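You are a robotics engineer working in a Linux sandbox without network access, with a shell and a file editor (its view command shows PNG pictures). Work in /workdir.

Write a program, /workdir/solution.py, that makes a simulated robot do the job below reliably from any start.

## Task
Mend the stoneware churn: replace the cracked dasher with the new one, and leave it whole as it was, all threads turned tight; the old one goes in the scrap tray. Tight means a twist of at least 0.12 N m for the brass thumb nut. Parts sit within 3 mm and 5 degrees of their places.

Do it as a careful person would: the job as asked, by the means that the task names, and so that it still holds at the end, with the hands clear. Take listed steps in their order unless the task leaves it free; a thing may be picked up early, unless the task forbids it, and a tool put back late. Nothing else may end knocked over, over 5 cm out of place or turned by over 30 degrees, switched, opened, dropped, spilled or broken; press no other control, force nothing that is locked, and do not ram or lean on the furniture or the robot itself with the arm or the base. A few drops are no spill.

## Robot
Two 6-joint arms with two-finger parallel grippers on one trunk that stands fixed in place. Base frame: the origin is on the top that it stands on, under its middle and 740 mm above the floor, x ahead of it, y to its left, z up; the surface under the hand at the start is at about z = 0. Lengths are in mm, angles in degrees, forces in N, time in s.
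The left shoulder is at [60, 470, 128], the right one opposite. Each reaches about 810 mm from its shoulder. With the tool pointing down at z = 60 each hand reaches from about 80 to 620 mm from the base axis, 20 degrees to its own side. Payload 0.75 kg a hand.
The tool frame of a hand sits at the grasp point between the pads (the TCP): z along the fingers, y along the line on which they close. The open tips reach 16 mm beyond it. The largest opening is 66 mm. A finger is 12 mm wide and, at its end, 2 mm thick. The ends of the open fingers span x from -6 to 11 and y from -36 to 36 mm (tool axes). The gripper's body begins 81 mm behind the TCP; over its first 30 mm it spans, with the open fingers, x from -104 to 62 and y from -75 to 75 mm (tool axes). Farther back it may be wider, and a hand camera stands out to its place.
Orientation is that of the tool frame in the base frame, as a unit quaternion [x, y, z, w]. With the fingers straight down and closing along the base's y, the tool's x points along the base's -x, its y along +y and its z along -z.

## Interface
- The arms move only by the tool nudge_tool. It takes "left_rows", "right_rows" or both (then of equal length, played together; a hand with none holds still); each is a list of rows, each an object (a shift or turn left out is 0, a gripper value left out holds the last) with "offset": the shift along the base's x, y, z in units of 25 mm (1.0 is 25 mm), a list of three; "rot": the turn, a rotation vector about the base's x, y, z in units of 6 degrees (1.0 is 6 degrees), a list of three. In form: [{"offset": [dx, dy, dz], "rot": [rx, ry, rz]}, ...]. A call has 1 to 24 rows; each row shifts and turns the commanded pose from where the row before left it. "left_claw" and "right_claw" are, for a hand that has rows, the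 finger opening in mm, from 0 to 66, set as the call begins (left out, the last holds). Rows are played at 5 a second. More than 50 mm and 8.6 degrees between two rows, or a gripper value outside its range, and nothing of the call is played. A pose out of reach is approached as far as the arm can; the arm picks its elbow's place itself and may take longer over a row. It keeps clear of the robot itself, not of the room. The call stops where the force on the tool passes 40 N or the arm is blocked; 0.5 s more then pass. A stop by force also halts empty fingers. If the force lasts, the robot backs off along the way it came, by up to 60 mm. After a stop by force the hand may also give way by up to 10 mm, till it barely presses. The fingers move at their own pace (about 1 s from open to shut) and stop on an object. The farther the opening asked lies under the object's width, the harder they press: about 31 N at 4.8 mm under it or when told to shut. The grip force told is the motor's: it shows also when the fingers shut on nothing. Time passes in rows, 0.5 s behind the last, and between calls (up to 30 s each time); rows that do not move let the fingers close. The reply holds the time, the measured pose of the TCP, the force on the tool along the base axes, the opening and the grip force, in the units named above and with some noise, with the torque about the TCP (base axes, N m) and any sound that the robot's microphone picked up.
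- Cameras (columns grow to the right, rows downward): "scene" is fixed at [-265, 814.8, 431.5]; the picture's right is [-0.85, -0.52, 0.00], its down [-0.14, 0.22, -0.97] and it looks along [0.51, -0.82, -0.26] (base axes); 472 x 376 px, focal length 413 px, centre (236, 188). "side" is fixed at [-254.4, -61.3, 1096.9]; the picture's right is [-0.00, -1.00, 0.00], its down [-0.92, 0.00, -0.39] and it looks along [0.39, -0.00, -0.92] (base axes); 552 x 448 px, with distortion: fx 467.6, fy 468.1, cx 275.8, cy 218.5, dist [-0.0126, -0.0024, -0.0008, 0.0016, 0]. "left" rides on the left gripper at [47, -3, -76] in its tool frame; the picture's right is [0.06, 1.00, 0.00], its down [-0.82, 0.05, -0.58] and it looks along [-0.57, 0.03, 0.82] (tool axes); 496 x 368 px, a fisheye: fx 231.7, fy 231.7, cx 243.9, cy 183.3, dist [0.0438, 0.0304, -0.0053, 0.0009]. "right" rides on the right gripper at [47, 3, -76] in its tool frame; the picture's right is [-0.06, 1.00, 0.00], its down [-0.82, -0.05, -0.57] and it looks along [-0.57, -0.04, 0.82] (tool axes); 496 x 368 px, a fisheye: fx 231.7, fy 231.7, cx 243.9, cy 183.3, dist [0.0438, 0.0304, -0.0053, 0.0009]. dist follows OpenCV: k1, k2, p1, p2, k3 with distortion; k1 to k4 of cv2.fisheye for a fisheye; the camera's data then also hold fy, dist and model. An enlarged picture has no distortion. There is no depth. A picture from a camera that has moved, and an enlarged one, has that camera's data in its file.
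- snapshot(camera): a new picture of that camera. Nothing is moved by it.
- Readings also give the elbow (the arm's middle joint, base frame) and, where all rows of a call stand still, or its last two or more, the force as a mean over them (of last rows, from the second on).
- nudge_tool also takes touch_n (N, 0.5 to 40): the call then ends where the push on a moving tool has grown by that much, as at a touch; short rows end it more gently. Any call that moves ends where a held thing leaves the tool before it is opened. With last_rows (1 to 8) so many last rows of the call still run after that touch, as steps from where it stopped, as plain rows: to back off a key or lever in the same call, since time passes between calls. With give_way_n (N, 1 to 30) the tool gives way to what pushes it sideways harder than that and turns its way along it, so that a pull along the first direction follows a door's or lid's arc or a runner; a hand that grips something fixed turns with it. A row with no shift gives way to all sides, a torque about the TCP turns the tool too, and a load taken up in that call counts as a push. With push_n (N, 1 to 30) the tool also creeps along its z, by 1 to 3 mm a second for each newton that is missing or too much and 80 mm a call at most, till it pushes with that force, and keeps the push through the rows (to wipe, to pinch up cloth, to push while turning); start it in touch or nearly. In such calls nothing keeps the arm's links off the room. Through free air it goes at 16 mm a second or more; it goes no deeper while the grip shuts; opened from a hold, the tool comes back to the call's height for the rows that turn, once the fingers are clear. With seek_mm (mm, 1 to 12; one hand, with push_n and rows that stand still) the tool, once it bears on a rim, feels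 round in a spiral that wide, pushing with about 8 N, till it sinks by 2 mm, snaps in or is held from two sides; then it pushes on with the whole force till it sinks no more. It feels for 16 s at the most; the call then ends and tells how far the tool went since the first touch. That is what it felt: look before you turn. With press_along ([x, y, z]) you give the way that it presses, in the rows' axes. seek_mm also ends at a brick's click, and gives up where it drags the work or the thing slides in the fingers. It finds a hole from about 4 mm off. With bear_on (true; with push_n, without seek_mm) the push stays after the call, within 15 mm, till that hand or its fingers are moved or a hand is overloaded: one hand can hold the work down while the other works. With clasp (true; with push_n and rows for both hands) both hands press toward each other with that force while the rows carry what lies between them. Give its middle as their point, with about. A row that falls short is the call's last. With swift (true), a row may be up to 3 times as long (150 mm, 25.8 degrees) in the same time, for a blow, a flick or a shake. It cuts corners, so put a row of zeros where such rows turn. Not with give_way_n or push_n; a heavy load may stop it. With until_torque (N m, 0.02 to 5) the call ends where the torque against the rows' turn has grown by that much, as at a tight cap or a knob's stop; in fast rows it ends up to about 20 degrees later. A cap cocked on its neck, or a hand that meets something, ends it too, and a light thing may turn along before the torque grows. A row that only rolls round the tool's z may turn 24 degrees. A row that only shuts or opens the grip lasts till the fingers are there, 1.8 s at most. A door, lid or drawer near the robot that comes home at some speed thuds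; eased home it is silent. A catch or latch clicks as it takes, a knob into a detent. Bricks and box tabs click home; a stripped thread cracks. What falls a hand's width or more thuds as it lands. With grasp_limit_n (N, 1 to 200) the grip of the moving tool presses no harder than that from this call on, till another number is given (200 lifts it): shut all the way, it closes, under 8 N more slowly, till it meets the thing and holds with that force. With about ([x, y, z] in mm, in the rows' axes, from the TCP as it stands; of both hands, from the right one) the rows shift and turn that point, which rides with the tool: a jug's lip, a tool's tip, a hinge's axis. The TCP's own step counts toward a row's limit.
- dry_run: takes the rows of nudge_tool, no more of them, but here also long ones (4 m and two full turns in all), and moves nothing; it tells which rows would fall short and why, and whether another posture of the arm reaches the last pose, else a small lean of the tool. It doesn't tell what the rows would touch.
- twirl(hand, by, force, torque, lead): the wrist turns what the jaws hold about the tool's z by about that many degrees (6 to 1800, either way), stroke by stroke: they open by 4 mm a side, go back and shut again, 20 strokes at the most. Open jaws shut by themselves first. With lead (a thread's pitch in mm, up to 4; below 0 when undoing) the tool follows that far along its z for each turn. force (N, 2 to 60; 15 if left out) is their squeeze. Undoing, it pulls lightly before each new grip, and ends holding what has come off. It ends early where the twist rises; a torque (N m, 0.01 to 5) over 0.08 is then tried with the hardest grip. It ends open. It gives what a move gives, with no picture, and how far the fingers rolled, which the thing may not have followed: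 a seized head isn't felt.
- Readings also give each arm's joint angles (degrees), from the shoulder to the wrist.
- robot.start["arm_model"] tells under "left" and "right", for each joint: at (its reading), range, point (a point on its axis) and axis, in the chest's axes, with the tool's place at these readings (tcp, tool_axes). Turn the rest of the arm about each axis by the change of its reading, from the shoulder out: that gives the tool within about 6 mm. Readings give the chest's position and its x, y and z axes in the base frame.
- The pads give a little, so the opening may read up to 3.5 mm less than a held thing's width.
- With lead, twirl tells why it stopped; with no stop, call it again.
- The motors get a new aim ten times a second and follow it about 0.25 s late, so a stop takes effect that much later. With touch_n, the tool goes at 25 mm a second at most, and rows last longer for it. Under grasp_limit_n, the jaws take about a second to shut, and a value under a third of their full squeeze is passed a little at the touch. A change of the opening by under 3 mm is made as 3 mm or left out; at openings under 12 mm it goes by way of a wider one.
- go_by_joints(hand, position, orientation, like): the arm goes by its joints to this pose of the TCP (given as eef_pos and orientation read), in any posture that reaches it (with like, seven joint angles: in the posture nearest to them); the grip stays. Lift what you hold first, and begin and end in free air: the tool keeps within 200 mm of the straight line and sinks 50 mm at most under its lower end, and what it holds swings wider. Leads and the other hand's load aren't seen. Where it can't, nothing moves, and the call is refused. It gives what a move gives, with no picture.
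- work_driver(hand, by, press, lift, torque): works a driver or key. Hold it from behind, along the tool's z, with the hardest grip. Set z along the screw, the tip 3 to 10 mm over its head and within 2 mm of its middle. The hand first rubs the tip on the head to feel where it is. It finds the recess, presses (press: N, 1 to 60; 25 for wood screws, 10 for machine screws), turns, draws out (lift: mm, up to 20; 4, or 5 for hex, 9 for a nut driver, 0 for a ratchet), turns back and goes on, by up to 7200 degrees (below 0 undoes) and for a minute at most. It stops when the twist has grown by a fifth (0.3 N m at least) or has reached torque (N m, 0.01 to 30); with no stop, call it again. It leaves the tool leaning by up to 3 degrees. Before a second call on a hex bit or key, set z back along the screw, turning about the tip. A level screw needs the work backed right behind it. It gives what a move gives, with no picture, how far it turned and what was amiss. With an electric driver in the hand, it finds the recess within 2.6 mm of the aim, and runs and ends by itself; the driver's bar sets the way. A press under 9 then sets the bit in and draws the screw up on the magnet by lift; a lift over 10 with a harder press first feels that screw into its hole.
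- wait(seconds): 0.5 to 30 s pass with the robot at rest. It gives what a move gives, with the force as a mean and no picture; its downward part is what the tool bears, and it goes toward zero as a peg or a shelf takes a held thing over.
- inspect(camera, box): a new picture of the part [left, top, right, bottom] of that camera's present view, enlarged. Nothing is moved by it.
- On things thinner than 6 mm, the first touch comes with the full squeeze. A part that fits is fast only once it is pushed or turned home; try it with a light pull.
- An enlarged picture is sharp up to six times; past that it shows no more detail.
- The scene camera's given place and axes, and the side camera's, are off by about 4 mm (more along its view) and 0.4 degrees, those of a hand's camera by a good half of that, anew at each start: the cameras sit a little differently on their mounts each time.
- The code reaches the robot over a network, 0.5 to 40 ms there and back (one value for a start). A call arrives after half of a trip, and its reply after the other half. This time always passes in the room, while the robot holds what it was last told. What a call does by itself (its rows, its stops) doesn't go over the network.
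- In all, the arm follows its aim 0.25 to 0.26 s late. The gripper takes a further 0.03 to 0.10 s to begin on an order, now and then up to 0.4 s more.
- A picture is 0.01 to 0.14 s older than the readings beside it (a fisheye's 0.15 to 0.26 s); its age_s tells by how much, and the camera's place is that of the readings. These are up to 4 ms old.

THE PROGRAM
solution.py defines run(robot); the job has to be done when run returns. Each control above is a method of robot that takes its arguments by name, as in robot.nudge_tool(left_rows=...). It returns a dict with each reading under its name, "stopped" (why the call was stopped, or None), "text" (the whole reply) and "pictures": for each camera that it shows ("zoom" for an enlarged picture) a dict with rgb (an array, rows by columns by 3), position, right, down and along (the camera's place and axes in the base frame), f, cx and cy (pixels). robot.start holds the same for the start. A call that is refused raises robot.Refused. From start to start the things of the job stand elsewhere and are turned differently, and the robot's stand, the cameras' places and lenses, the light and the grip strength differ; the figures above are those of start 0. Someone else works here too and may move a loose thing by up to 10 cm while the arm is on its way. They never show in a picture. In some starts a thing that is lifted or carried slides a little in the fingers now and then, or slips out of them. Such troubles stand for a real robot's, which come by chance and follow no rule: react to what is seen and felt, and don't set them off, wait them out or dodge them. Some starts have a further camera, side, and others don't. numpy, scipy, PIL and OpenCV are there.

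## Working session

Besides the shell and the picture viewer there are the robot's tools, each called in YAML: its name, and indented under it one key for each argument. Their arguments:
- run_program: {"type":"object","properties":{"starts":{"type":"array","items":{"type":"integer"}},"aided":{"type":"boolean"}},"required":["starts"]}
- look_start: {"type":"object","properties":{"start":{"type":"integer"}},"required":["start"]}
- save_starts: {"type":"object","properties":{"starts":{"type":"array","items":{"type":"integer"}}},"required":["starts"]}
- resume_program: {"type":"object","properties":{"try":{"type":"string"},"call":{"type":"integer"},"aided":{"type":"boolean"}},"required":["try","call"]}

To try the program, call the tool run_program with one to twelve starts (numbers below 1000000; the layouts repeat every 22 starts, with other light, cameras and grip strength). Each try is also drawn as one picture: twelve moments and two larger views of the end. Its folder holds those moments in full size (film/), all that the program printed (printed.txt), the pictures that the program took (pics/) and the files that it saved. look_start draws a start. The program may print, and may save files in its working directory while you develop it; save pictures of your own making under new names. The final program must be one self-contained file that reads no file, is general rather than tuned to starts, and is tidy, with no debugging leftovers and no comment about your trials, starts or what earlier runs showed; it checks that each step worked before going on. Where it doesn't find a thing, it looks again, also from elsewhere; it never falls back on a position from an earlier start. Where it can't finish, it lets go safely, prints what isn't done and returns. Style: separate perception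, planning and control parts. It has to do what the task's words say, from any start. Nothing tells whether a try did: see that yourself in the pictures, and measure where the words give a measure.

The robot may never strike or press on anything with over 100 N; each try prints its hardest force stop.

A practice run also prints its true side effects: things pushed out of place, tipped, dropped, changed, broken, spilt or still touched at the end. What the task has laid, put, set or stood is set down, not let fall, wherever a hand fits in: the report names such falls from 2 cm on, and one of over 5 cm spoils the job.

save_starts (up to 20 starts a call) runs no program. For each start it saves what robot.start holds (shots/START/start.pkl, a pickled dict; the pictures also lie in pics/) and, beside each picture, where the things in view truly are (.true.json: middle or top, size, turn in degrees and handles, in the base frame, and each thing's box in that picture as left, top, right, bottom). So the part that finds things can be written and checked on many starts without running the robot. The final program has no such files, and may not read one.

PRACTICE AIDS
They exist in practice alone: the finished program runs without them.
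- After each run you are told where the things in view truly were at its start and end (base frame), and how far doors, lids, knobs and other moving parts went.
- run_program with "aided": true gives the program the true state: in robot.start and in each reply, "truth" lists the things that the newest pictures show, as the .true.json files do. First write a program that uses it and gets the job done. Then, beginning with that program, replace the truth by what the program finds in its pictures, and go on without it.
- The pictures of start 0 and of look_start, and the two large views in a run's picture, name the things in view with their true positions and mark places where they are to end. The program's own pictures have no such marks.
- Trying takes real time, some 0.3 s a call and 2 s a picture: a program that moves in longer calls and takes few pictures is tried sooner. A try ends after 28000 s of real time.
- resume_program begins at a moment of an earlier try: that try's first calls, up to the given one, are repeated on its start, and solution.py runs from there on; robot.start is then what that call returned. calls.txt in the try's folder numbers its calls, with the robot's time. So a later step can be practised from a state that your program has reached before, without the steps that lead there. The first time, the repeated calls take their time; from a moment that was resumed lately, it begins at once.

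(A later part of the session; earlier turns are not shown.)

```bash
cd /workdir/dev; cat src/10_geometry.py src/20_shapes.py
```

```text
"""Replace the cracked dasher of the stoneware churn.

Lengths are in mm and angles in degrees; a pose is a 4 x 4 matrix.
"""
from dataclasses import dataclass
from functools import partial
from itertools import product
from typing import NamedTuple

import cv2
import numpy as np
from scipy.spatial.transform import Rotation

HANDS = ("left", "right")
UP = np.array([0.0, 0.0, 1.0])


class Trouble(Exception):
    """A step that did not work."""


# ============================================================================
# Geometry
# ============================================================================

def frame(place=(0, 0, 0), axes=np.eye(3)):
    T = np.eye(4)
    T[:3, :3], T[:3, 3] = axes, place
    return T


def turn(rotation_vector):
    return cv2.Rodrigues(np.radians(np.asarray(rotation_vector, float)))[0]


def turn_of(axes):
    return Rotation.from_matrix(axes).as_rotvec(degrees=True)


def upright(x=0.0, y=0.0, z=0.0, yaw=0.0):
    return frame((x, y, z), turn((0, 0, yaw)))


def raised(T, height):
    return upright(z=height) @ T


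def inv(T):
    return frame(-T[:3, :3].T @ T[:3, 3], T[:3, :3].T)


def apply(T, points):
    return np.asarray(points, float) @ T[:3, :3].T + T[:3, 3]


def exp6(change):
    return frame(change[:3], turn(change[3:]))


def log6(T):
    return np.r_[T[:3, 3], turn_of(T[:3, :3])]


def norm(v):
    return np.linalg.norm(v, axis=-1)


def unit(v):
    v = np.asarray(v, float)
    return v / (norm(v)[..., None] + 1e-12)


def limited(v, length):
    return v * min(1, length / (norm(v) + 1e-12))


def wrap(angle, period=360.0):
    return (angle + period / 2) % period - period / 2


def bearing(v):
    return np.degrees(np.arctan2(v[1], v[0]))


def yaw_of(T):
    return bearing(T[:2, 0])


def tilt_of(T):
    return np.degrees(np.arccos(np.clip(T[2, 2], -1, 1)))


def nearest_turn(T, like, period):
    """Of the poses that look the same as T, the one most like another."""
    yaw = yaw_of(inv(T) @ like)
    return T @ upright(yaw=yaw - wrap(yaw, period) if period else yaw)


def pairs(items):
    return zip(items, items[1:])


def ring(radius, count, phase=0.0):
    angles = np.radians(phase + np.arange(count) * 360.0 / count)
    return radius * np.c_[np.cos(angles), np.sin(angles)]


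def hexagon(across_flats):
    return ring(across_flats / np.sqrt(3), 6, 30)


def at_height(points, z):
    return np.c_[points, np.full(len(points), z)]


def covariance(*deviations):
    return np.diag(np.square(np.hstack(deviations).astype(float)))


def turning_about(point, doubt):
    """The covariance of a pose, from one whose turns are about some point of the body."""
    lever = np.eye(6)
    lever[:3, 3:] = np.radians(np.cross(np.eye(3), point))
    return lever @ doubt @ lever.T


def rect(x0, x1, y0, y1):
    return np.array([(x0, y0), (x1, y0), (x1, y1), (x0, y1)], float)
# ============================================================================
# Perception: shapes, and fitting them to the edges in a picture
# ============================================================================

class Shape:
    """A body as samples along its edges, and as convex solids that hide what lies behind them."""

    def __init__(self):
        self.edges = np.zeros((0, 15))  # point, step to the next, normals and widths of the two faces, weight
        self.tubes = np.zeros((0, 6))   # point on an upright axis, radius, step to the next, side
        self.solids = []                # half-spaces: normal, offset

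    def _edge(self, points, tangent, normal_a, normal_b, width_a, width_b, weight):
        columns = (points, tangent, normal_a, normal_b, [width_a, width_b, weight])
        self.edges = np.vstack([self.edges, np.hstack([np.broadcast_to(c, points.shape) for c in columns])])

    def lathe(self, profile, at=(0, 0), count=48, rungs=4, weights=None):
        """A turned body. The profile of (radius, height) runs outwards, up, inwards and down a bore."""
        profile = np.array(profile, float)
        out, middle = np.c_[ring(1, count, 180 / count), np.zeros(count)], np.r_[at, 0.0]
        steps = np.diff(profile, axis=0)
        normals = [(step[1] * out - step[0] * UP) / norm(step) for step in steps]
        for i, weight in enumerate(weights or [1] * (len(profile) - 2)):
            if weight:
                points = middle + profile[i + 1, 0] * out + profile[i + 1, 1] * UP
                step = np.cross(UP, out) * 2 * np.pi * profile[i + 1, 0] / count
                self._edge(points, step, normals[i], normals[i + 1], *norm(steps[i:i + 2]), weight)
        for (r0, z0), (r1, z1) in zip(profile, profile[1:]):
            if z1 <= z0:
                continue
            if abs(r1 - r0) < 0.2 * (z1 - z0):
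                for k in (np.arange(rungs) + 0.5) / max(rungs, 1):
                    rung = [*at, z0 + k * (z1 - z0), r0 + k * (r1 - r0), (z1 - z0) / rungs]
                    self.tubes = np.vstack([self.tubes, rung + [1], rung + [-1]])
            faces = unit(np.c_[ring(z1 - z0, 24), np.full(24, r0 - r1)])
            feet = middle + np.c_[ring(0.99 * r0, 24), np.full(24, z0)]
            self.solids.append(np.vstack([np.c_[faces, (faces * feet).sum(1)], [0, 0, 1, z1], [0, 0, -1, -z0]]))
        return self

    def prism(self, polygon, z0, z1, along=6, up=2, top=1, bottom=1):
        """An upright prism on a convex, anticlockwise polygon. With no bottom edges, the top ones always count."""
        corners = np.c_[polygon, np.zeros(len(polygon))]
        sides = np.roll(corners, -1, 0) - corners
        lengths, normals = norm(sides), unit(np.cross(sides, UP))
        counts = zip(np.broadcast_to(along, len(corners)), np.broadcast_to(up, len(corners)))
        for i, (n, m) in enumerate(counts):
            for z, sign, weight in ((z1, 1, top), (z0, -1, bottom)):
                if weight and n:
                    points = corners[i] + spread(n) * sides[i] + z * UP
                    self._edge(points, sides[i] / n, normals[i], sign * UP, z1 - z0 if bottom else 999, lengths[i - 1], weight)
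            if m:
                points = corners[i] + (z0 + spread(m) * (z1 - z0)) * UP
                self._edge(points, UP * (z1 - z0) / m, normals[i - 1], normals[i], lengths[i - 1], lengths[i], 1)
        self.solids.append(np.vstack([np.c_[normals, (normals * corners).sum(1)], [0, 0, 1, z1], [0, 0, -1, -z0]]))
        return self

    def hole(self, polygon, z, along=3):
        """The rim of a hole in a level face."""
        corners = np.c_[polygon, np.full(len(polygon), z)]
        for corner, side in zip(corners, np.roll(corners, -1, 0) - corners):
            self._edge(corner + spread(along) * side, side / along, UP, unit(np.cross(UP, side)), 6, 12, 1)
        return self

    def wedge(self, near, far, around=(0,) * 4, lengthwise=(0,) * 4):
        """A convex body between two quadrilaterals, sampled round the near one and along its length."""
        near, far = np.array(near, float), np.array(far, float)
        middle = np.vstack([near, far]).mean(0)

        def plane(p, q, r):
            normal = unit(np.cross(q - p, r - p))
            normal *= np.sign(normal @ (p - middle))
            return np.r_[normal, normal @ p]

        sides = [plane(near[i], near[(i + 1) % 4], far[i]) for i in range(4)]
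        cap = plane(*near[:3])
        for i in range(4):
            for end, face, n in ((near[(i + 1) % 4], cap, around[i]), (far[i], sides[i - 1], lengthwise[i])):
                if n:
                    self._edge(near[i] + spread(n) * (end - near[i]), (end - near[i]) / n, face[:3], sides[i][:3], 0, 0, 1)
        self.solids.append(np.array(sides + [cap, plane(*far[:3])]))
        return self

    def add(self, other, T=np.eye(4)):
        edges, tubes = other.edges.copy(), other.tubes.copy()
        edges[:, :3], tubes[:, :3] = apply(T, edges[:, :3]), apply(T, tubes[:, :3])
        for k in (3, 6, 9):
            edges[:, k:k + 3] = edges[:, k:k + 3] @ T[:3, :3].T
        self.edges, self.tubes = np.vstack([self.edges, edges]), np.vstack([self.tubes, tubes])
        self.solids += other.placed(T)
        return self

    def placed(self, T):
        """The solids, moved to the pose T."""
        turned = [solid[:, :3] @ T[:3, :3].T for solid in self.solids]
        return [np.c_[n, solid[:, 3] + n @ T[:3, 3]] for n, solid in zip(turned, self.solids)]

    def outline(self, eye, focal):
        """All samples as seen from the eye: points, tangents and weights (0 where no edge shows)."""
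        e, u = self.edges, self.tubes
        ray = eye - e[:, :3]
        a, b = (unit(ray) * e[:, 6:9]).sum(1), (unit(ray) * e[:, 9:12]).sum(1)
        crease = np.minimum(a * e[:, 12], b * e[:, 13]) * focal / norm(ray) > 3
        away = eye[:2] - u[:, :2]
        angle = np.arctan2(away[:, 1], away[:, 0]) + u[:, 5] * np.arccos(np.minimum(u[:, 3] / (norm(away) + 1e-6), 1))
        grazed = u[:, :3] + u[:, 3:4] * np.c_[np.cos(angle), np.sin(angle), np.zeros(len(u))]
        return (np.vstack([e[:, :3], grazed]), np.vstack([e[:, 3:6], u[:, 4:5] * UP]),
                np.r_[e[:, 14] * ((a * b < 0) + 0.5 * crease), norm(away) > 1.3 * u[:, 3]])


def depth_outside(points, solids):
    """For each point, at least how far it lies outside all the solids."""
    planes, first = stacked(solids)
    return np.maximum.reduceat(planes[:, :3] @ points.T - planes[:, 3:], first).min(0)


def stacked(solids):
    return np.vstack(solids), np.cumsum([0] + [len(solid) for solid in solids[:-1]])


def spread(count):
    return ((np.arange(count) + 0.5) / count)[:, None]


def hidden(points, eye, solids, grow=0.0):
    """Which points have one of the solids between them and the eye."""
    if not solids:
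        return np.zeros(len(points), bool)
    planes, first = stacked(solids)
    near = np.float32(planes[:, 3] + grow - planes[:, :3] @ eye)[:, None]
    far = np.float32(planes[:, 3:] + grow - planes[:, :3] @ points.T)
    share = far / (far - near + 1e-9)
    enter = np.maximum.reduceat(np.where(far < 0, np.where(near < 0, 2, share), 0), first)
    leave = np.minimum.reduceat(np.where(near < 0, share, 1), first)
    return (enter < leave).any(0)


class Fit(NamedTuple):
    pose: np.ndarray
    doubt: np.ndarray   # covariance of the pose
    match: float        # share of the visible outline that lies on edges
    seen: float         # share of the outline that is visible

    @property
    def merit(self):
        """For comparing poses that hide more or less of a thing."""
        return self.match * np.sqrt(self.seen)

    @property
    def good(self):
        """Enough to confirm a thing where it is expected."""
        return self.match > 0.66 and self.seen > 0.25

    @property
    def sure(self):
        """Enough to tell a thing that was searched for."""
        return self.match > 0.71


class View:
    """A picture with its lens; its methods take points in the camera's frame."""

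    def __init__(self, picture):
        self.rgb = np.asarray(picture["rgb"])
        self.size = np.array(self.rgb.shape[1::-1])
        axes = np.array([picture["right"], picture["down"], picture["along"]], float).T
        self.pose = frame(picture["position"], Rotation.from_matrix(axes).as_matrix())
        self.focal = np.array([picture["f"], picture.get("fy", picture["f"])], float)
        self.centre = np.array([picture["cx"], picture["cy"]], float) - 0.5
        self.fisheye, self.dist = picture.get("model") == "fisheye", picture.get("dist")
        self.smooth = cv2.GaussianBlur(self.rgb.astype(np.float32), (0, 0), 0.7)

    def pixels(self, points):
        if self.fisheye:
            r = norm(points[..., :2]) + 1e-9
            angle = np.minimum(np.arctan2(r, points[..., 2]), 1.6)
            flat = points[..., :2] * (angle * np.polyval([*self.dist[::-1], 1], angle ** 2) / r)[..., None]
        else:
            flat = points[..., :2] / np.maximum(points[..., 2:], 1e-3)
            if self.dist is not None:
                flat = flat * np.polyval([*self.dist[1::-1], 1], np.minimum(norm(flat) ** 2, 2))[..., None]
        return flat * self.focal + self.centre

    def inside(self, pixels, margin=0):
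        return ((pixels >= margin) & (pixels <= self.size - 1 - margin)).all(-1)

    def showing(self, shape, T):
        """The samples that the shape itself doesn't hide: points, tangents and weights."""
        eye = inv(T)[:3, 3]
        points, tangents, weights = shape.outline(eye, self.focal[0])
        keep = np.flatnonzero(weights)
        keep = keep[~hidden(points[keep], eye, shape.solids, -0.15)]
        return points[keep], tangents[keep], weights[keep]

    def visible(self, shape, T, blockers):
        """The samples that the picture shows: points, tangents and weights, and their share of the outline."""
        points, tangents, weights = self.showing(shape, T)
        ahead = apply(T, points)
        pixels = self.pixels(ahead)
        weights = weights * np.minimum(norm(self.pixels(apply(T, points + tangents)) - pixels) / 4, 1)
        keep = np.flatnonzero(self.inside(pixels, 3) & (ahead[:, 2] > 5))
        keep = keep[~hidden(ahead[keep], np.zeros(3), blockers)]
        return points[keep], tangents[keep], weights[keep], weights[keep].sum() / (weights.sum() + 1e-9)

    def project(self, T, points, tangents):
        """Pixels of samples, and the normals of their edges in the picture."""
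        pixels = self.pixels(apply(T, points))
        step = self.pixels(apply(T, points + 0.1 * tangents)) - pixels
        return pixels, unit(np.c_[-step[:, 1], step[:, 0]])

    def edges_near(self, pixels, normals, reach):
        """Offset and strength of the likeliest edge along each normal."""
        offsets = np.arange(-reach - 1, reach + 1.01, 0.5)
        lines = pixels[:, None] + offsets[None, :, None] * normals[:, None]
        across = (normals[:, ::-1] * [1, -1])[:, None]
        profile = sum(cv2.remap(self.smooth, (lines + k * across).astype(np.float32), None, cv2.INTER_LINEAR,
                                borderMode=cv2.BORDER_REPLICATE) for k in (-1.5, 0, 1.5)) / 3
        slope, offsets = norm(profile[:, 2:] - profile[:, :-2]), offsets[1:-1]
        peak = (slope[:, 1:-1] >= slope[:, :-2]) & (slope[:, 1:-1] > slope[:, 2:])
        score = peak * np.sqrt(slope[:, 1:-1]) * np.exp(-0.5 * (offsets[1:-1] / (0.7 * reach)) ** 2)
        best, rows = score.argmax(1) + 1, np.arange(len(pixels))
        a, b, c = (slope[rows, best + k] for k in (-1, 0, 1))
        found = score.max(1) > 0
        return found * (offsets[best] + 0.25 * (a - c) / np.minimum(a - 2 * b + c, -1e-6)), found * b

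    def table_colours(self):
        """The shares of red and blue, against green, in the pixels that look like the table."""
        hue, saturation, value = cv2.split(cv2.cvtColor(self.smooth / 255, cv2.COLOR_RGB2HSV))
        pixels = self.smooth[(55 < hue) & (hue < 170) & (saturation > 0.2) & (value > 0.15)]
        return pixels / pixels[:, 1:2]

    def colours(self, balance):
        """For each kind of colour, a picture that is 1 where it shows, -1 where not, and 0 where it is black."""
        hue, saturation, value = cv2.split(cv2.cvtColor(np.float32(self.smooth * balance / 255), cv2.COLOR_RGB2HSV))
        green = (68 < hue) & (hue < 150) & (saturation > 0.25)
        masks = {"green": green, "not green": ~green, "grey": saturation <= 0.25,
                 "wood": (12 < hue) & (hue < 62) & (saturation > 0.33),
                 "red": (np.abs(wrap(hue)) < 16) & (saturation > 0.5)}
        return {name: np.float32((2 * mask - 1) * (value > 0.1)) for name, mask in masks.items()}

    def best_shift(self, pixels, normals, weights, reach):
        """The shift of a whole outline that brings most of it onto edges."""
        steps = np.linspace(-reach, reach, 2 * min(int(reach), 14) + 1)
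        shifts = np.stack(np.meshgrid(steps, steps), -1).reshape(-1, 1, 2)
        sides = [cv2.remap(self.smooth, np.float32(pixels + shifts + k * normals), None, cv2.INTER_LINEAR,
                           borderMode=cv2.BORDER_REPLICATE) for k in (-1, 1)]
        scores = np.sqrt(np.minimum(norm(sides[0] - sides[1]), 80)) @ weights
        return shifts[(scores * (1 - 0.15 * norm(shifts[:, 0]) / reach)).argmax(), 0]

    def fit(self, shape, guess, doubt, blockers=()):
        """Fit a shape, starting at a guessed pose with the covariance doubt."""
        def slopes(T, points, normals):
            moved = self.pixels(np.array([apply(T @ step, points) for step in SMALL_STEPS]))
            return ((moved - self.pixels(apply(T, points))) * normals).sum(2).T / SMALL_STEP

        T, prior = guess, np.linalg.inv(doubt)
        points, tangents, weights, seen = self.visible(shape, T, blockers)
        if weights.sum() < 6:
            return Fit(guess, doubt, 0.0, 0.0)
        pixels, normals = self.project(T, points, tangents)
        J = slopes(T, points, normals)
        reach = np.clip(2 + 2.5 * np.sqrt(((J @ doubt) * J).sum(1).mean()), 4, 42)
        offsets = normals @ self.best_shift(pixels, normals, weights, reach)
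        T = T @ exp6(np.linalg.solve(J.T @ J + prior, J.T @ offsets))
        for stage, reach in enumerate(np.maximum(reach * np.array([0.3, 0.2, 0.1, 0.05, 0, 0]), [3, 3, 2, 2, 2, 2])):
            if stage % 3 == 0:
                points, tangents, weights, seen = self.visible(shape, T, blockers)
                if weights.sum() < 6:
                    return Fit(guess, doubt, 0.0, 0.0)
            pixels, normals = self.project(T, points, tangents)
            J = slopes(T, points, normals)
            offsets, strength = self.edges_near(pixels, normals, round(reach))
            targets = pixels + offsets[:, None] * normals
            for k in range(4):
                miss = ((self.pixels(apply(T, points)) - targets) * normals).sum(1)
                tolerance = max(0.5, reach / (2 + 1.5 * k))
                trust = weights * np.clip((strength - 3) / 12, 0, 1) / (1 + (miss / tolerance) ** 2) ** 1.5
                information = (J.T * trust) @ J + prior
                T = T @ exp6(-np.linalg.solve(information, (J.T * trust) @ miss + prior @ log6(inv(guess) @ T)))
        matched = (np.abs(miss) < 1.0) & (strength > 5)
        return Fit(T, np.linalg.inv(information), weights @ matched / weights.sum(), seen)


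SMALL_STEP = 0.01
SMALL_STEPS = [exp6(SMALL_STEP * step) for step in np.eye(6)]
```

```bash
cd /workdir/dev; cat src/25_parts.py src/30_estimate.py
```

```text
# ============================================================================
# Perception: what the things look like. Each has its origin on its axis, at its foot.
# ============================================================================

def fingers(opening):
    shape = Shape()
    for side in (-1, 1):
        inner, root = opening / 2, opening / 2 + 3.5
        tip = [(x, side * y, 16) for x, y in rect(-1.85, 8.2, inner, inner + 1.6)]
        knuckle = [(x, side * y, -20) for x, y in rect(-14.8, 15.2, root, root + 14.4)]
        shape.wedge(tip, knuckle, [6, 1, 6, 0], [16, 0, 16, 0])
    return shape


def finger_shadow(opening):
    """The fingers with a margin, as things that hide others."""
    shape = Shape()
    for side in (-1, 1):
        inner = opening / 2 - 1.5
        tip = [(x, side * y, 17.5) for x, y in rect(-3.5, 9.5, inner, inner + 5)]
        shape.wedge(tip, [(x, side * y, -60) for x, y in rect(-31, 25, inner, inner + 38)])
        shape.prism(rect(-25, 22, *sorted(side * (inner + np.array([22, 75])))), -75, -38, along=0, up=0)
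    return shape


def crock_shape():
    """The board, the crock, and the rod in it with its stud. The board counts most, since it alone shows the turn."""
    shape = Shape().lathe([(0, 15), (65.3, 15), (65.3, 105), (63.5, 106), (58, 106), (57, 105), (57, 25)],
                          count=60, rungs=0, weights=[0, 1, 1, 1, 1])
    shape.solids = []
    for k in range(12):
        shape.add(Shape().prism(rect(57.5, 62.5, -15.4, 15.4), 15, 104.5, along=0, up=0), upright(yaw=30 * k))
    shape.prism(rect(-90, 90, -80, 80), 0, 15.1, along=24, up=0, top=2, bottom=0)
    shape.lathe([(0, 30), (4, 30), (4, 141.6), (3, 142)], count=12, rungs=8, weights=[0, 1])
    return shape.lathe([(0, 142), (3, 142), (3, 152), (2.1, 153), (0, 153)], count=12, rungs=6, weights=[0, 1, 1])


def dasher_head():
    return Shape().prism(hexagon(17), 99, 111, along=5, bottom=0).lathe([(9, 111), (4.5, 111), (4.5, 100)], count=16)


def dasher_shape():
    shape = dasher_head().lathe([(0, 0), (10, 0), (10, 99), (8, 99)], count=24, rungs=8, weights=[0, 1])
    for k in range(4):
        shape.add(Shape().prism(rect(10, 50, -2.5, 2.5), 0, 60, along=[6, 1, 6, 0], up=[0, 6, 6, 0]), upright(yaw=90 * k))
    return shape


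def lid_shape():
    return (Shape().lathe([(0, 6), (66, 6), (66, 14.9), (62.9, 17.9), (23, 17.9)], count=72, rungs=0)
            .lathe([(30, 17.9), (23, 17.9), (23, 27), (22, 28), (12, 28), (12, 0)], count=32, rungs=0, weights=[0.5, 1, 1, 1]))


def crank_shape():
    return (Shape().lathe([(0, 0), (17, 0), (17, 12), (8, 12)], count=36, rungs=3).hole(hexagon(18), 12)
            .prism(rect(14, 65.5, -6.7, 6.7), 0.8, 7.2, along=[8, 2, 8, 0], up=0)
            .lathe([(0, 8.4), (8.9, 8.4), (8.9, 40), (7.4, 42), (0, 42)], at=(56, 0), count=16, rungs=5, weights=[0.5, 1, 1]))


def nut_shape():
    return (Shape().lathe([(0, 0), (13.1, 0), (13.1, 11)], count=24, rungs=2, weights=[0.2])
            .lathe([(12.58, 0), (12.58, 12), (3.36, 12), (3.36, 0)], count=40, rungs=0, weights=[1, 0.5]))


def tray_shape():
    """Only its outside shows reliably, since it is of bright metal."""
    shape = Shape().prism(rect(-85, 85, -75, 75), 1, 35, along=14, up=0, bottom=0.3)
    shape.solids = []
    for k, (out, side) in enumerate([(85, 75), (75, 85)] * 2):
        shape.add(Shape().prism(rect(out - 3, out, -side, side), 1, 35, along=0, up=0), upright(yaw=90 * k))
    return shape


def leaflet_shape():
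    near, far = ([(x, -97, 0), (x, -1, 265), (x, 1, 265), (x, 97, 0)] for x in (-210, 210))
    return Shape().wedge(near, far, [16, 0, 16, 0], [30, 30, 0, 30]).wedge(far, near, [16, 0, 16, 0])


def robot_shape():
    """The mast, and the feet of both arms."""
    shape = Shape().lathe([(0, 0), (48, 0), (48, 70)], rungs=0)
    shape.wedge(at_height(rect(-35, 30, -28, 28), 60), at_height(rect(-230, -150, -28, 28), 600))
    for y in (-470, 470):
        shape.lathe([(0, 0), (105, 0), (105, 25)], at=(60, y), rungs=0).lathe([(0, 0), (65, 0), (65, 150)], at=(60, y), rungs=0)
        shape.prism(rect(-140, 60, y - 55, y + 55), 0, 80, along=0, up=0)
    return shape


def patch(outline, z, inner=0.0):
    """Points that fill an outline round the origin."""
    return at_height(np.vstack([outline * share for share in np.linspace(inner, 1, 4)]), z)


def border(x, y):
    """Points along a rectangle of these half sizes."""
    corners = rect(-x, x, -y, y)
    return np.vstack([a + spread(12) * (b - a) for a, b in zip(corners, np.roll(corners, -1, 0))])


@dataclass(eq=False)
class Kind:
    shape: Shape
    half: tuple           # half its length and width; a width of 0 stands for a circle
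    period: float         # the turn after which it looks about the same; 0 if round
    marks: list           # colours, and level patches of points where they show
    seat: float = 0.0     # height of its foot in the churn
    entry: float = 0.0    # height of its foot where it begins to go over what holds it there
    play: tuple = ()      # how far it may be off there: sideways, in height and in tilt
    grip: float = 0.0     # height over its foot at which the pads hold it
    depth: float = 0.0    # how far that place lies beyond the TCP
    width: float = 0.0    # between the fingers
    opening: float = 0.0
    top: Shape = None     # what shows of it in the churn, if not all
    thin: bool = False    # whether its marks are narrower than a cell of the map

    def grasp(self, T, axes, aside=2.0):
        """The tool pose with these axes that has the part between its pads, a little aside, where they are wider."""
        return frame(apply(T, self.grip * UP), axes) @ frame((-aside, 0, -self.depth))

    @property
    def radius(self):
        return norm(self.half)

    def distance(self, T, points):
        """How far points on the table lie from the footprint."""
        local = (points - T[:2, 3]) @ T[:2, :2]
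        return norm(np.maximum(np.abs(local) - self.half, 0)) if self.half[1] else norm(local) - self.radius


ROD_TOP = 153.0
TRAY_FLOOR = 4.0


def dasher_kind():
    cross = np.vstack([ring(r, 4) for r in range(15, 50, 5)])
    marks = [("not green", at_height(points, z)) for points, z in ((cross, 10), (cross, 55), (ring(4, 4), 80), (ring(4, 4), 105))]
    return Kind(dasher_shape(), (51, 0), 90, marks + [("green", at_height(ring(62, 24), 0))],
                seat=30, entry=ROD_TOP, play=(0.6, 0.3, 0.3), grip=86, width=20, opening=42,
                top=dasher_head(), thin=True)


KINDS = {
    "churn": Kind(crock_shape(), (90, 80), 180, [
        ("wood", patch(border(85, 75), 15, 0.9)), ("not green", patch(ring(60, 24), 106)),
        ("green", at_height(border(100, 90), 0))]),
    "tray": Kind(tray_shape(), (85, 75), 180, [
        ("grey", patch(border(72, 62), 4)), ("not green", patch(border(80, 70), 35, 0.9)),
        ("green", at_height(border(95, 85), 0))]),
    "leaflet": Kind(leaflet_shape(), (210, 97), 180, [
        *[("not green", patch(border(203, 92 - 0.36 * z), z, 0.7)) for z in (0, 100, 200)],
        ("green", at_height(border(222, 109), 0))]),
    "new dasher": dasher_kind(),
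    "old dasher": dasher_kind(),
    "lid": Kind(lid_shape(), (66, 0), 0, [("wood", patch(ring(60, 24), 18)), ("green", at_height(ring(76, 24), 0))],
                seat=100, entry=ROD_TOP, play=(1.5, 0.7, 0.5), grip=24, depth=12.5, width=46, opening=64),
    "crank": Kind(crank_shape(), (66, 0), 360, [
        ("red", patch(ring(14, 12), 12, 0.8)), ("red", at_height(np.c_[np.arange(20, 46, 3), np.zeros(9)], 7)),
        ("green", at_height(border(52, 26) + (25, 0), 0))],
        seat=129, entry=141, play=(0.8, 1, 3), grip=7, depth=13, width=34, opening=50),
    "nut": Kind(nut_shape(), (14, 0), 0, [("wood", patch(ring(9, 8), 12, 0.5)), ("green", at_height(ring(24, 16), 0))],
                seat=142, entry=ROD_TOP, play=(1, 1.5, 1), grip=7, depth=12, width=26, opening=40),
}
ROBOT = robot_shape()
# ============================================================================
# Perception: where the hands and the things truly are
# ============================================================================

class Linkage:
    """The joints of one arm, found in closed form from the pose of its tool."""

    def __init__(self, start, hand):
        model = start["arm_model"][hand]
        chest = frame(start["chest position"], np.array(start["chest axes"], float).T)
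        points = apply(chest, list(model["point"]) + [model["tcp"]])
        self.shoulder = points[1]
        self.upper, self.fore, self.hand = norm(np.diff(points[1::2], axis=0))

    def wrist(self, T):
        return T[:3, 3] - self.hand * T[:3, 2]

    def joints(self, T):
        """A point on each joint's axis, and the axes."""
        wrist = self.wrist(T)
        span = wrist - self.shoulder
        length = min(norm(span), self.upper + self.fore - 1)
        across = unit(np.cross(UP, span))
        along = (length ** 2 + self.upper ** 2 - self.fore ** 2) / (2 * length)
        elbow = self.shoulder + along * unit(span) + np.sqrt(self.upper ** 2 - along ** 2) * np.cross(unit(span), across)
        fore = unit(wrist - elbow)
        return ([self.shoulder, self.shoulder, elbow, wrist, wrist, wrist],
                [UP, across, across, fore, unit(np.cross(fore, T[:3, 2])), T[:3, 2]])

    def angles(self, T):
        """The angles of the joints, each from some zero."""
        points, (_, across, _, fore, hinge, along) = self.joints(T)
        upper = points[2] - points[1]
        turns = (((0, 1, 0), across, UP), (UP, upper, across), (upper, fore, across),
                 (across, hinge, fore), (fore, along, hinge), (hinge, T[:3, 1], along))
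        return np.degrees([np.arctan2(np.cross(a, b) @ axis, np.dot(a, b)) for a, b, axis in turns])

    def slack(self, T):
        """The middle and half the width of the range by which an order may lead each joint without moving it."""
        out = norm((self.wrist(T) - self.shoulder)[:2])
        return np.array([[0, (185 - out) / 220, -0.25, 0, 0, 0], [0.25, 0.2 + out / 420, 0.45, 0.3, 0.4, 0]])

    def strain(self, T):
        """How awkward a pose is for the arm; infinite if it is out of range. The sag takes up some reach."""
        span = self.wrist(T) - self.shoulder
        stretch = norm(span + 18 * UP) / (self.upper + self.fore)
        if stretch > 0.985 or norm(span) < 190 or norm(span[:2]) < 125:
            return np.inf
        _, (_, across, _, fore, hinge, along) = self.joints(T)
        pitch, twist, roll = np.degrees(np.arccos(np.clip([fore @ along, across @ hinge, hinge @ T[:3, 1]], -1, 1)))
        if not 24 < pitch < 120 or twist > 75 or roll > 163:
            return np.inf
        return max(stretch - 0.9, 0) * 12 + twist / 60 + (roll / 180) ** 2

    def bent(self, T, offsets):
        """Where the tool is if the joints are off their readings by these angles."""
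        result = np.eye(4)
        for point, axis, offset in zip(*self.joints(T), offsets):
            axes = turn(axis * offset)
            result = result @ frame(point - axes @ point, axes)
        return result @ T


class World:
    """A Kalman filter over the errors of both arms and the poses of the things that stand about.

    Each arm has six joint offsets, a shift of its readings, and the pose of its camera on the tool.
    Each thing has a pose. All are kept as changes to a reference.
    """
    ARM_DOUBT = [1.5, 1.5, 1.5, 2.0, 2.0, 4.0, 1.0, 1.0, 1.0]
    MOUNT_DOUBT = [0.25, 0.25, 0.4, 0.1, 0.1, 0.1]

    def __init__(self, start):
        self.links = {hand: Linkage(start, hand) for hand in HANDS}
        self.state, self.doubt = np.zeros(0), np.zeros((0, 0))
        self.slots, self.reference = {}, {}

    def enter(self, name, reference, deviations):
        """Add an entry to the filter, or begin it anew."""
        if name not in self.slots:
            self.slots[name] = np.arange(len(deviations)) + len(self.state)
            self.state = np.pad(self.state, (0, len(deviations)))
            self.doubt = np.pad(self.doubt, (0, len(deviations)))
        slot = self.slots[name]
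        self.reference[name], self.state[slot] = reference, 0
        self.doubt[slot, :] = self.doubt[:, slot] = 0
        self.doubt[slot, slot] = np.square(deviations)

    def enter_arm(self, hand, mount):
        self.enter(hand, None, self.ARM_DOUBT)
        self.enter(hand + " camera", mount, self.MOUNT_DOUBT)

    def pose(self, name, state=None):
        return self.reference[name] @ exp6((self.state if state is None else state)[self.slots[name]])

    def tool(self, hand, reading, state=None):
        """The true pose of a tool whose pose is read."""
        errors = (self.state if state is None else state)[self.slots[hand]]
        return frame(errors[6:]) @ self.links[hand].bent(reading, errors[:6])

    def reading_at(self, hand, goal):
        """The pose that is read when the tool truly is at the goal."""
        reading = goal
        for _ in range(4):
            reading = reading @ inv(self.tool(hand, reading)) @ goal
        return reading

    def camera(self, hand, reading, state=None):
        return self.tool(hand, reading, state) @ self.pose(hand + " camera", state)

    def expect(self, hand, reading, name):
        """The pose of a thing in a hand's camera, and its derivative by the state."""
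        def relative(state):
            return inv(self.camera(hand, reading, state)) @ self.pose(name, state)

        T = relative(self.state)
        slopes = np.zeros((6, len(self.state)))
        for i in np.concatenate([self.slots[key] for key in (hand, hand + " camera", name)]):
            state = self.state.copy()
            state[i] += SMALL_STEP
            slopes[:, i] = log6(inv(T) @ relative(state)) / SMALL_STEP
        return T, slopes

    def loosen(self, name, deviations):
        slot = self.slots[name][:len(deviations)]
        self.doubt[slot, slot] += np.square(deviations)

    def learn(self, sight, name, shape, fit, period):
        """Move towards a fit that was made with a loose guess, unless it can't be true."""
        guess, slopes = self.expect(sight.hand, sight.reading, name)
        change = log6(inv(guess) @ nearest_turn(fit.pose, guess, period))
        weight = np.linalg.inv(slopes @ self.doubt @ slopes.T + fit.doubt + model_doubt(shape, guess))
        plausible = change @ weight @ change < 40
        if plausible:
            self.state = self.state + self.doubt @ slopes.T @ weight @ change
        return plausible

    def observe(self, sight, name, shape, blockers):
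        """Fit a thing where it is expected and, if its outline matches, learn from it."""
        saved = self.state.copy()
        for final in (False, True):
            guess, slopes = self.expect(sight.hand, sight.reading, name)
            doubt = slopes @ self.doubt @ slopes.T + model_doubt(shape, guess)
            fit = sight.view.fit(shape, guess, doubt, blockers)
            change = log6(inv(guess) @ fit.pose)
            gain = self.doubt @ slopes.T @ np.linalg.inv(doubt)
            self.state = self.state + gain @ change
            if fit.good and (final or norm(change) < 2):
                self.doubt = self.doubt - gain @ (doubt - fit.doubt) @ gain.T
                return fit
        self.state = saved
        return fit


def model_doubt(shape, T):
    """What the filter leaves unexplained in a pose: most along the line of sight, and for small things."""
    points = shape.edges[:, :3]
    middle, size = points.mean(0), np.sqrt(points.var(0).sum())
    sight = inv(T)[:3, 3] - middle
    doubt = covariance([0.15] * 3, [0.04 + 3 / size] * 3)
    doubt[:3, :3] += np.outer(sight, sight) * (0.1 / size) ** 2
    return turning_about(middle, doubt)
```

```bash
cd /workdir/dev; cat src/50_plan.py; cat dbg.py tape.py; cat ../tools/l.py
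```

```text
# ============================================================================
# Planning
# ============================================================================

FLIP = np.diag([1.0, -1.0, -1.0])


def hand_axes(heading, lean=0.0):
    """The axes of a tool with its camera towards the heading, leaning its back that way by the given angle."""
    return turn((0, 0, heading)) @ turn((0, lean, 0)) @ FLIP


def polar(link, T):
    """A tool pose as seen from the shoulder: bearing, radius, height, the roll and two leans."""
    span = T[:3, 3] - link.shoulder
    swing = bearing(span)
    angles = Rotation.from_matrix(turn((0, 0, -swing - 180)) @ T[:3, :3] @ FLIP).as_euler("ZYX", degrees=True)
    return np.r_[swing, norm(span[:2]), T[2, 3], angles]


def from_polar(link, p):
    axes = turn((0, 0, p[0] + 180)) @ Rotation.from_euler("ZYX", p[3:], degrees=True).as_matrix() @ FLIP
    return frame(np.r_[link.shoulder[:2] + ring(p[1], 1, p[0])[0], p[2]], axes)


def between(A, B, share):
    return frame(A[:3, 3] + share * (B[:3, 3] - A[:3, 3]), turn(share * turn_of(B[:3, :3] @ A[:3, :3].T)) @ A[:3, :3])


def line(A, B, step=25.0, swing=6.0):
    count = int(max(norm(B[:3, 3] - A[:3, 3]) / step, norm(turn_of(B[:3, :3] @ A[:3, :3].T)) / swing)) + 1
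    return [between(A, B, (k + 1) / count) for k in range(count)]


def arc(link, A, B, step=30.0, swing=7.0):
    """Poses from A to B that swing round the shoulder and keep the wrist within its range."""
    a, b = polar(link, A), polar(link, B)
    d = b - a
    length = norm([np.radians(d[0]) * max(a[1], b[1]), d[1], d[2]])
    count = int(max(length / step, (abs(d[0] + d[3]) + norm(d[4:])) / swing)) + 1
    return [from_polar(link, a + d * (k + 1) / count) for k in range(count)]


def backed(T, distance):
    """A tool pose drawn back along the fingers."""
    return T @ frame((0, 0, -distance))


def hand_points(opening):
    """Points on the body of the hand, and on its fingers."""
    palm = [(x, y, z) for x in np.linspace(-104, 66, 8) for y in np.linspace(-75, 75, 7) for z in (-78, -160)
            if abs(y) < 60 or -60 < x < 45]
    wrist = np.vstack([at_height(ring(45, 8), z) for z in (-200, -245)])
    depths = np.arange(-44, 17, 5)
    blades = [(x * np.interp(z, (-45, 16), (24, 6)), side * (opening / 2 + np.interp(z, (-45, -20, 16), (45, 18, 3))), z)
              for x, side, z in product((-1, 1), (-1, 1), depths)]
    return np.vstack([palm, wrist, [(70, -20, -66), (70, 20, -66)]]), np.array(blades)


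class Planner:
    """Chooses hands, grasps, places, viewpoints and routes."""
    LEANS = (0, 10, 20, 30)
    ROOM = 12.0

    def __init__(self, scene):
        self.scene, self.links = scene, scene.world.links

    def inward(self, hand, T):
        """The heading from a place to the shoulder."""
        return bearing(self.links[hand].shoulder - T[:3, 3])

    def nearest_hand(self, T):
        return min(HANDS, key=lambda hand: norm((self.links[hand].shoulder - T[:3, 3])[:2]))

    def station(self, hand, swing=5.0, radius=270.0, lean=0.0, height=330.0):
        """A pose above all things, swung towards the middle by an angle."""
        link = self.links[hand]
        return from_polar(link, [-swing * np.sign(link.shoulder[1]), radius, height, 0, lean, 0])

    def overlook(self, hand, T, shift=0.0):
        """A pose above all things, from which the surroundings of a place show clear of the fingers."""
        link = self.links[hand]
        swing, distance = polar(link, T)[:2]
        radius = np.clip(distance - 30, 220, 430)
        lean = np.clip((distance - radius - 30) / 8, -10, 25)
        return from_polar(link, [swing + np.degrees(shift / radius), radius, 310, 0, lean, 0])

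    def obstacles(self, without=()):
        scene = self.scene
        return sum((KINDS[name].shape.placed(scene.pose(name)) for name in scene.names()
                    if scene.carrier(name) not in HANDS and not {name, scene.carrier(name)} & set(without)), ROBOT.solids)

    def clearance(self, hand, poses, opening):
        """How near the hand, with what it holds, comes to anything at these poses."""
        points, held = np.vstack(hand_points(opening)), self.scene.held(hand)
        if held:
            points = np.vstack([points, apply(self.scene.riding[held][1], KINDS[held].shape.edges[::3, :3])])
        solids = self.obstacles()
        return min(depth_outside(apply(T, points), solids).min() for T in poses)

    def judge(self, hand, name, place, support):
        """A function that tells how awkward a tool pose is for taking or leaving a part at a place."""
        kind, link = KINDS[name], self.links[hand]
        body, blades = hand_points(kind.opening)
        things, others = self.obstacles([name]), self.obstacles([name, support])
        lift = max(kind.entry + 14 - place[2, 3], 0) if support == "churn" else 50

        def room(points, solids):
            return depth_outside(points, solids).min()

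        def cost(T):
            strain = max(link.strain(T), link.strain(raised(T, lift)))
            if strain == np.inf:
                return strain
            back, tips = apply(T, body), apply(T, blades)
            free = min(room(back, things), room(tips, others), back[:, 2].min())
            close = min(room(tips, things), tips[:, 2].min())
            return strain + 10 / free + (close < 0.5) if free > 6 and close > -2.5 else np.inf
        return cost

    def grasps(self, hand, name, place, support, lean):
        """The workable grasps of a part at a place, leaning so far from its axis, each with its cost, the best first."""
        tilt, towards = tilt_of(place), bearing(place[:3, 2])
        if tilt > 10:
            options = [(0.3, hand_axes(towards, tilt - lean)), (0, hand_axes(towards + 180, lean - tilt))]
        elif name == "crank":
            options = [(extra, hand_axes(yaw_of(place) + turned, lean)) for extra, turned in ((0, 180), (0.6, 160), (0.6, 200), (1.2, 0))]
        else:
            options = [(0, hand_axes(self.inward(hand, place) + turned, lean)) for turned in range(-120, 121, 20)]
        cost = self.judge(hand, name, place, support)
        poses = [(extra, KINDS[name].grasp(place, axes)) for extra, axes in options]
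        return ranked((cost(T) + extra + lean / 15, T) for extra, T in poses)

    def placings(self, hand, name, offset, place, support):
        """The workable tool poses that bring a held part to a place, each with its cost, the best first.

        On the churn, a part that is put on as it was saves turning the crank afterwards.
        """
        extras = dict.fromkeys(range(0, 360, 15), 0)
        if support == "churn":
            extras = {"lid": {0: 0}, "crank": {0: 0, 180: 0.8},
                      "new dasher": {yaw: 0.7 * bool(yaw % 180) for yaw in extras}}.get(name, extras)
        cost = self.judge(hand, name, place, support)
        poses = [(extra, place @ upright(yaw=yaw) @ inv(offset)) for yaw, extra in extras.items()]
        return ranked((cost(T) + extra, T) for extra, T in poses)

    def transfer(self, name, source, target, hands=HANDS):
        """The best way to carry a part between two places, each a pose and a support: cost, hand and grasp."""
        options = []
        for hand in hands:
            for lean in self.LEANS:
                if min(options, default=[np.inf], key=first)[0] < lean / 15:
                    break
                for cost, T in self.grasps(hand, name, *source, lean)[:None if name in ("lid", "crank") else 1]:
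                    options += [(cost + more, hand, T) for more, _ in
                                self.placings(hand, name, inv(T) @ source[0], *target)[:1]]
        return min(options, default=None, key=first)

    def free_spots(self, name, margin):
        """Places on the bare table with room for a part, and that room."""
        room = np.minimum(self.scene.room, self.scene.free_room([name]))[::4, ::4] - KINDS[name].radius
        return GRID[::4, ::4][room > margin], room[room > margin]

    def parking(self, name, hand):
        """Where to keep a part for a while: handy, but out of the way. Room is left for larger parts to come."""
        taken = []
        larger = [other for other in ("lid", "crank") if name in ("nut", "crank") and self.scene.carrier(other) == "churn"]
        for part in [other for other in larger if other != name] + [name]:
            spots, room = self.free_spots(part, 10)
            for spot, radius in taken:
                room = np.minimum(room, norm(spots - spot) - radius - KINDS[part].radius)
            own, other = (norm(spots - self.links[h].shoulder[:2]) for h in sorted(HANDS, key=lambda h: h != hand))
            costs = (np.abs(own - 300) + np.maximum(680 - other, 0) + 0.5 * np.maximum(150 - spots[:, 0], 0)
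                     + 4 * np.maximum(65 - room, 0) + 0.4 * norm(spots - self.scene.pose("churn")[:2, 3]))
            for k in costs.argsort()[:60]:
                place = upright(*spots[k], 0, self.inward(hand, upright(*spots[k])) + 180)
                if room[k] > 10 and any(cost < 1.2 for cost, _ in self.grasps(hand, part, place, None, 0)):
                    taken.append((spots[k], KINDS[part].radius))
                    break
            else:
                raise Trouble(f"there is no room on the table for the {part}")
        return place

    def delivery(self, name, target):
        """The best way to bring a part, wherever it is, to a place: cost, hand and grasp; or None."""
        hand = self.scene.carrier(name)
        if hand not in HANDS:
            return self.transfer(name, (self.scene.pose(name), hand), target)
        return next(((cost, hand, None) for cost, _ in self.placings(hand, name, self.scene.riding[name][1], *target)), None)

    def relay(self, name, target):
        """A place on the table from which a part can go on to its target: cost, hand, grasp and that place; or None."""
        spots, room = self.free_spots(name, 12)
        farther = np.max([norm(spots - link.shoulder[:2]) for link in self.links.values()], 0)
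        options = []
        for k in (farther + 3 * np.maximum(35 - room, 0) + np.maximum(160 - norm(spots), 0)).argsort()[:12]:
            stop = (upright(*spots[k]), None)
            there, on = self.delivery(name, stop), self.transfer(name, stop, target, [self.nearest_hand(target[0])])
            if there and on:
                options.append((there[0] + on[0] + 15 / room[k], *there[1:], stop))
        return min(options, default=None, key=first)

    def next_leg(self, name, target):
        """The hand, the grasp and the place for the next leg of a part's way."""
        way = self.delivery(name, target)
        if way is None or way[0] > 2.5:
            relay = self.relay(name, target)
            if relay and (way is None or relay[0] + 0.5 < way[0]):
                return relay[1:]
        if way is None:
            raise Trouble(f"no hand can bring the {name} to its place")
        return way[1], way[2], target

    def viewpoint(self, sight, name, base):
        """Near a pose of the hand, the one from which a thing shows best."""
        hand, options = sight.hand, []
        for roll, back, side, up in product((0, -45, 45, -90, 90), (0, 50, 110), (0, -170, 170), (0, 40)):
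            T = base @ upright(yaw=roll)
            ahead = unit(T[:3, 0] * (1, 1, 0))
            shift = back * ahead + side * np.cross(UP, ahead) + up * UP
            options.append((norm(shift) / 700 + abs(roll) / 600, frame(shift) @ T))
        best = (0, base)
        for cost, T in ranked(options):
            if cost - 0.75 >= best[0]:
                break
            if self.links[hand].strain(T) < np.inf and self.clearance(hand, [T], sight.opening) > self.ROOM - 2:
                seen = self.scene.showing(sight._replace(reading=self.scene.world.reading_at(hand, T)), name)[1]
                best = min(best, (cost - min(seen, 0.75) + 0.3 * (seen < 0.45), T), key=first)
        return best[1]

    def route(self, hand, start, goal, opening):
        """Poses from start to goal that keep clear of everything, as low and short as can be."""
        link = self.links[hand]

        def lifted(T, height, radius):
            p = polar(link, T)
            p[1:3] = min(p[1], radius), max(p[2], height)
            while p[1] > 250 and norm(link.wrist(from_polar(link, p)) - link.shoulder) > 0.96 * (link.upper + link.fore):
                p[1] -= 10
            return from_polar(link, p)

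        needed = min(self.ROOM + 8, self.clearance(hand, [start, goal], opening) - 3)
        top, best = max(start[2, 3], goal[2, 3]), (-np.inf, None)
        for rise, radius in product((None, 0, 40, 80, 130, 200, 280), (999, 330, 250)):
            stops = [start, goal] if rise is None else [start, lifted(start, top + rise, radius), lifted(goal, top + rise, radius), goal]
            poses = [T for A, B in zip(stops, stops[1:]) if norm(log6(inv(A) @ B)) > 1 for T in arc(link, A, B)] or [goal]
            room = self.clearance(hand, poses, opening)
            if room >= needed:
                return poses
            best = max(best, (room, poses), key=first)
        if best[0] < min(3, needed - 3):
            raise Trouble("there is no clear way for the hand")
        return best[1]


def first(option):
    return option[0]


def ranked(options):
    return sorted((option for option in options if option[0] < np.inf), key=first)
# ---- development logging ----
import pickle,traceback,functools,sys,time
WALL=open('wall.txt','w')
np.set_printoptions(precision=1,suppress=True,linewidth=250)
LOG=open('log.txt','w');DEPTH=[0];TRUTH={}
TN={'churn':'stoneware churn','tray':'scrap tray','new dasher':'new dasher','old dasher':'cracked dasher','lid':'wooden churn lid','crank':'red churn crank','nut':'brass thumb nut','leaflet':'leaflet'}
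def log(*a): print(TAPE.n,'%.1f %.1f'%(time.time()%1e5,time.process_time()),a[0],file=WALL,flush=True);print('%4d'%TAPE.n,' '*DEPTH[0],*a,file=LOG,flush=True)
def fm(x):
    if isinstance(x,np.ndarray) and x.shape==(4,4):return '<%s|%.0f t%.1f>'%(x[:3,3],yaw_of(x),min(tilt_of(x),180-tilt_of(x)))
    if isinstance(x,Arm):return x.hand
    if callable(x):return getattr(x,'__name__','step')
    if isinstance(x,Sight):return 'sight'
    if isinstance(x,(list,tuple)):return '('+','.join(fm(y) for y in x[:4])+')'
    if isinstance(x,float):return '%.2f'%x
    return str(x)
def tru(name):
    t=TRUTH.get(TN.get(name))
    return '' if not t else 'TRUE(%d) %s z%s yaw %s tilt %s'%(t['n'],t['centre'][:2],t['foot_top_z'],t['yaw'],t['tilt'])
def traced(cls,name):
    f=getattr(cls,name)
    @functools.wraps(f)
    def g(s,*a,**k):
        log('>',name,*[fm(x) for x in a]);DEPTH[0]+=1
        try:r=f(s,*a,**k)
        except Exception as e:
            DEPTH[0]-=1;log('!',name,repr(e));raise
        DEPTH[0]-=1
        if r is not None:log('<',name,fm(r))
        return r
    setattr(cls,name,g)
for n in list(vars(Job)):
    if not n.startswith('_') and callable(vars(Job)[n]) and not isinstance(vars(Job)[n],staticmethod) and n not in('use','churn_arm','spot','check','gauge','gauge_held','seat_pose','over_nut','arrived','rest','placing','target','feel','turn_nut'):traced(Job,n)
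_note=Arm.note
def note(s,reply):
    _note(s,reply)
    for t in reply.get('truth') or []:
        if 'centre' in t:TRUTH[t['name']]={**t,'n':TAPE.n}
Arm.note=note
_play=Arm.play
def play(s,rows,claw=None,**o):
    r=_play(s,rows,claw,**o);fr=sys._getframe(1);chain=[]
    while fr and len(chain)<3:
        if fr.f_code.co_name not in('follow','move','g'):chain.append(fr.f_code.co_name)
        fr=fr.f_back
    MSG[:]=['.',s.hand[0],chain[0],fm(s.pose),'F',np.round(s.force).astype(int),'Tz %.2f'%s.torque[2],'op %.1f'%s.opening,s.reply['stopped'] or '']
    if chain[0]!='step' or not r:log(*MSG)
    return r
MSG=[]
Arm.play=play
_step=Stroke.step
def step(st,goal,length):
    _step(st,goal,length);log('.',MSG[1],'s%.1f'%length,MSG[3],MSG[5],'gap %.1f %s lag %.1f push %.0f'%(st.gap(goal),st.miss(goal)[:2],st.lag,st.push))
Stroke.step=step
def draw(view,items,blockers=(),sc=2):
    im=cv2.resize(view.rgb,None,fx=sc,fy=sc,interpolation=cv2.INTER_CUBIC)
    for shape,T in items:
        P,tg,w,_=view.visible(shape,T,blockers)
        if not len(P):continue
        uv,n=view.project(T,P,tg);off,st=view.edges_near(uv,n,2)
        for q,o,s in zip(uv,off,st):
            cv2.circle(im,tuple(np.round(((q+.5)*sc-.5)*8).astype(int)),12,(0,255,255) if abs(o)<1 and s>5 else (255,0,255),-1,cv2.LINE_AA,3)
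    return im
FITS=[]
_fit=View.fit
def fit(s,*a,**k):
    r=_fit(s,*a,**k);FITS.append(r);return r
View.fit=fit
def watched(name):
    f=getattr(Scene,name)
    def g(s,sight,thing,*a):
        del FITS[:];old=s.pose(thing) if thing in s.names() else None
        r=f(s,sight,thing,*a);b=FITS[-1] if name=='observe' else max(FITS,key=lambda x:x.match,default=Fit(0,0,0,0))
        known=thing in s.names()
        log('#',name,thing,r,'m %.2f s %.2f'%(b.match,b.seen),fm(s.pose(thing)) if known else '','d %s'%log6(inv(old)@s.pose(thing)) if old is not None else '','off '+fm(s.riding[thing][1]) if name=='measure' else '',tru(thing))
        if known and os.environ.get('DRAW'):
            im=draw(sight.view,[(s.shape(thing),s.relative(sight,thing))],s.blockers(sight,thing));cv2.putText(im,'%d %s %s %.2f'%(TAPE.n,name,thing,b.match),(5,28),0,1,(255,255,0),2)
            cv2.imwrite('f%04d_%s_%s.jpg'%(TAPE.n,name,thing.replace(' ','')),im[:,:,::-1])
        return r
    setattr(Scene,name,g)
for n in('observe','measure','find','find_on_churn'):watched(n)
_run0=run
def run(robot):
    try:_run0(robot)
    except Exception:
        log(traceback.format_exc());print(traceback.format_exc().strip().split('\n')[-1][-200:])
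# ---- record / replay ----
import os,pickle,json
def _pack(r):
    r=dict(r)
    if r.get('pictures'): r['pictures']={k:{**p,'rgb':cv2.imencode('.png',np.ascontiguousarray(p['rgb']))[1]} for k,p in r['pictures'].items()}
    return r
def _unpack(r):
    r=dict(r)
    if r.get('pictures'): r['pictures']={k:{**p,'rgb':cv2.imdecode(p['rgb'],1)} for k,p in r['pictures'].items()}
    return r
def read_tape(path):
    out=[]
    with open(path,'rb') as f:
        while True:
            try: out.append(pickle.load(f))
            except EOFError: return out
class TapeEnd(BaseException): pass
class Tape:
    def __init__(s,robot,src=None,upto=None):
        s.robot=robot;s.old=[];s.n=0
        s.Refused=getattr(robot,'Refused',KeyError)
        if robot is not None and os.path.exists('/workdir/dev/resume.txt') and robot.start.get('t',1)>0.5:
            src,upto=open('/workdir/dev/resume.txt').read().split();upto=int(upto)
        if src: s.old=read_tape(f'/workdir/runs/{src}/tape.pkl')[:None if upto is None else upto+1]
        s.f=open('tape.pkl','wb') if robot is not None else None
        s.start=_unpack(s.old[0][2]) if s.old else robot.start
        s.save('start',{},s.start)
    def save(s,name,kw,r):
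        if s.f: pickle.dump((name,kw,_pack(r)),s.f);s.f.flush()
    def __getattr__(s,name):
        def call(**kw):
            s.n+=1
            if s.n<len(s.old):
                assert s.old[s.n][0]==name,(s.n,name,s.old[s.n][0])
                r=_unpack(s.old[s.n][2])
            elif s.robot is None: raise TapeEnd()
            else:
                try:r=getattr(s.robot,name)(**kw)
                except s.Refused as e:
                    s.save(name,kw,{'refused':str(e)});log('REFUSED',name,str(e)[:200]);raise
            s.save(name,kw,r)
            if 'refused' in r:raise s.Refused(r['refused'])
            return r
        return call
_run=run
def run(robot):
    global TAPE
    TAPE=Tape(robot)
    _run(TAPE)
#!/usr/bin/env python
# l.py RUN from to [filter-regex] : compact log view
import sys,re,glob
run=glob.glob('/workdir/runs/'+sys.argv[1]+'*')[0];a=int(sys.argv[2]) if sys.argv[2:] else 0;b=int(sys.argv[3]) if sys.argv[3:] else 9999;f=sys.argv[4] if sys.argv[4:] else '.'
for l in open(run+'/log.txt'):
    m=re.match(r' *(\d+) ',l)
    if not m or not a<=int(m[1])<=b or not re.search(f,l):continue
    l=re.sub(r' +',' ',l.strip()).replace('[ ','[').replace(' ]',']').replace('-0. ','0 ').replace('. ',' ').replace('.]',']').replace(' True','').replace('.0,',',').replace('.0]',']')
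    if not sys.argv[5:]:l=re.sub(r'TRUE.*','',l)
    print(l[:230])
```

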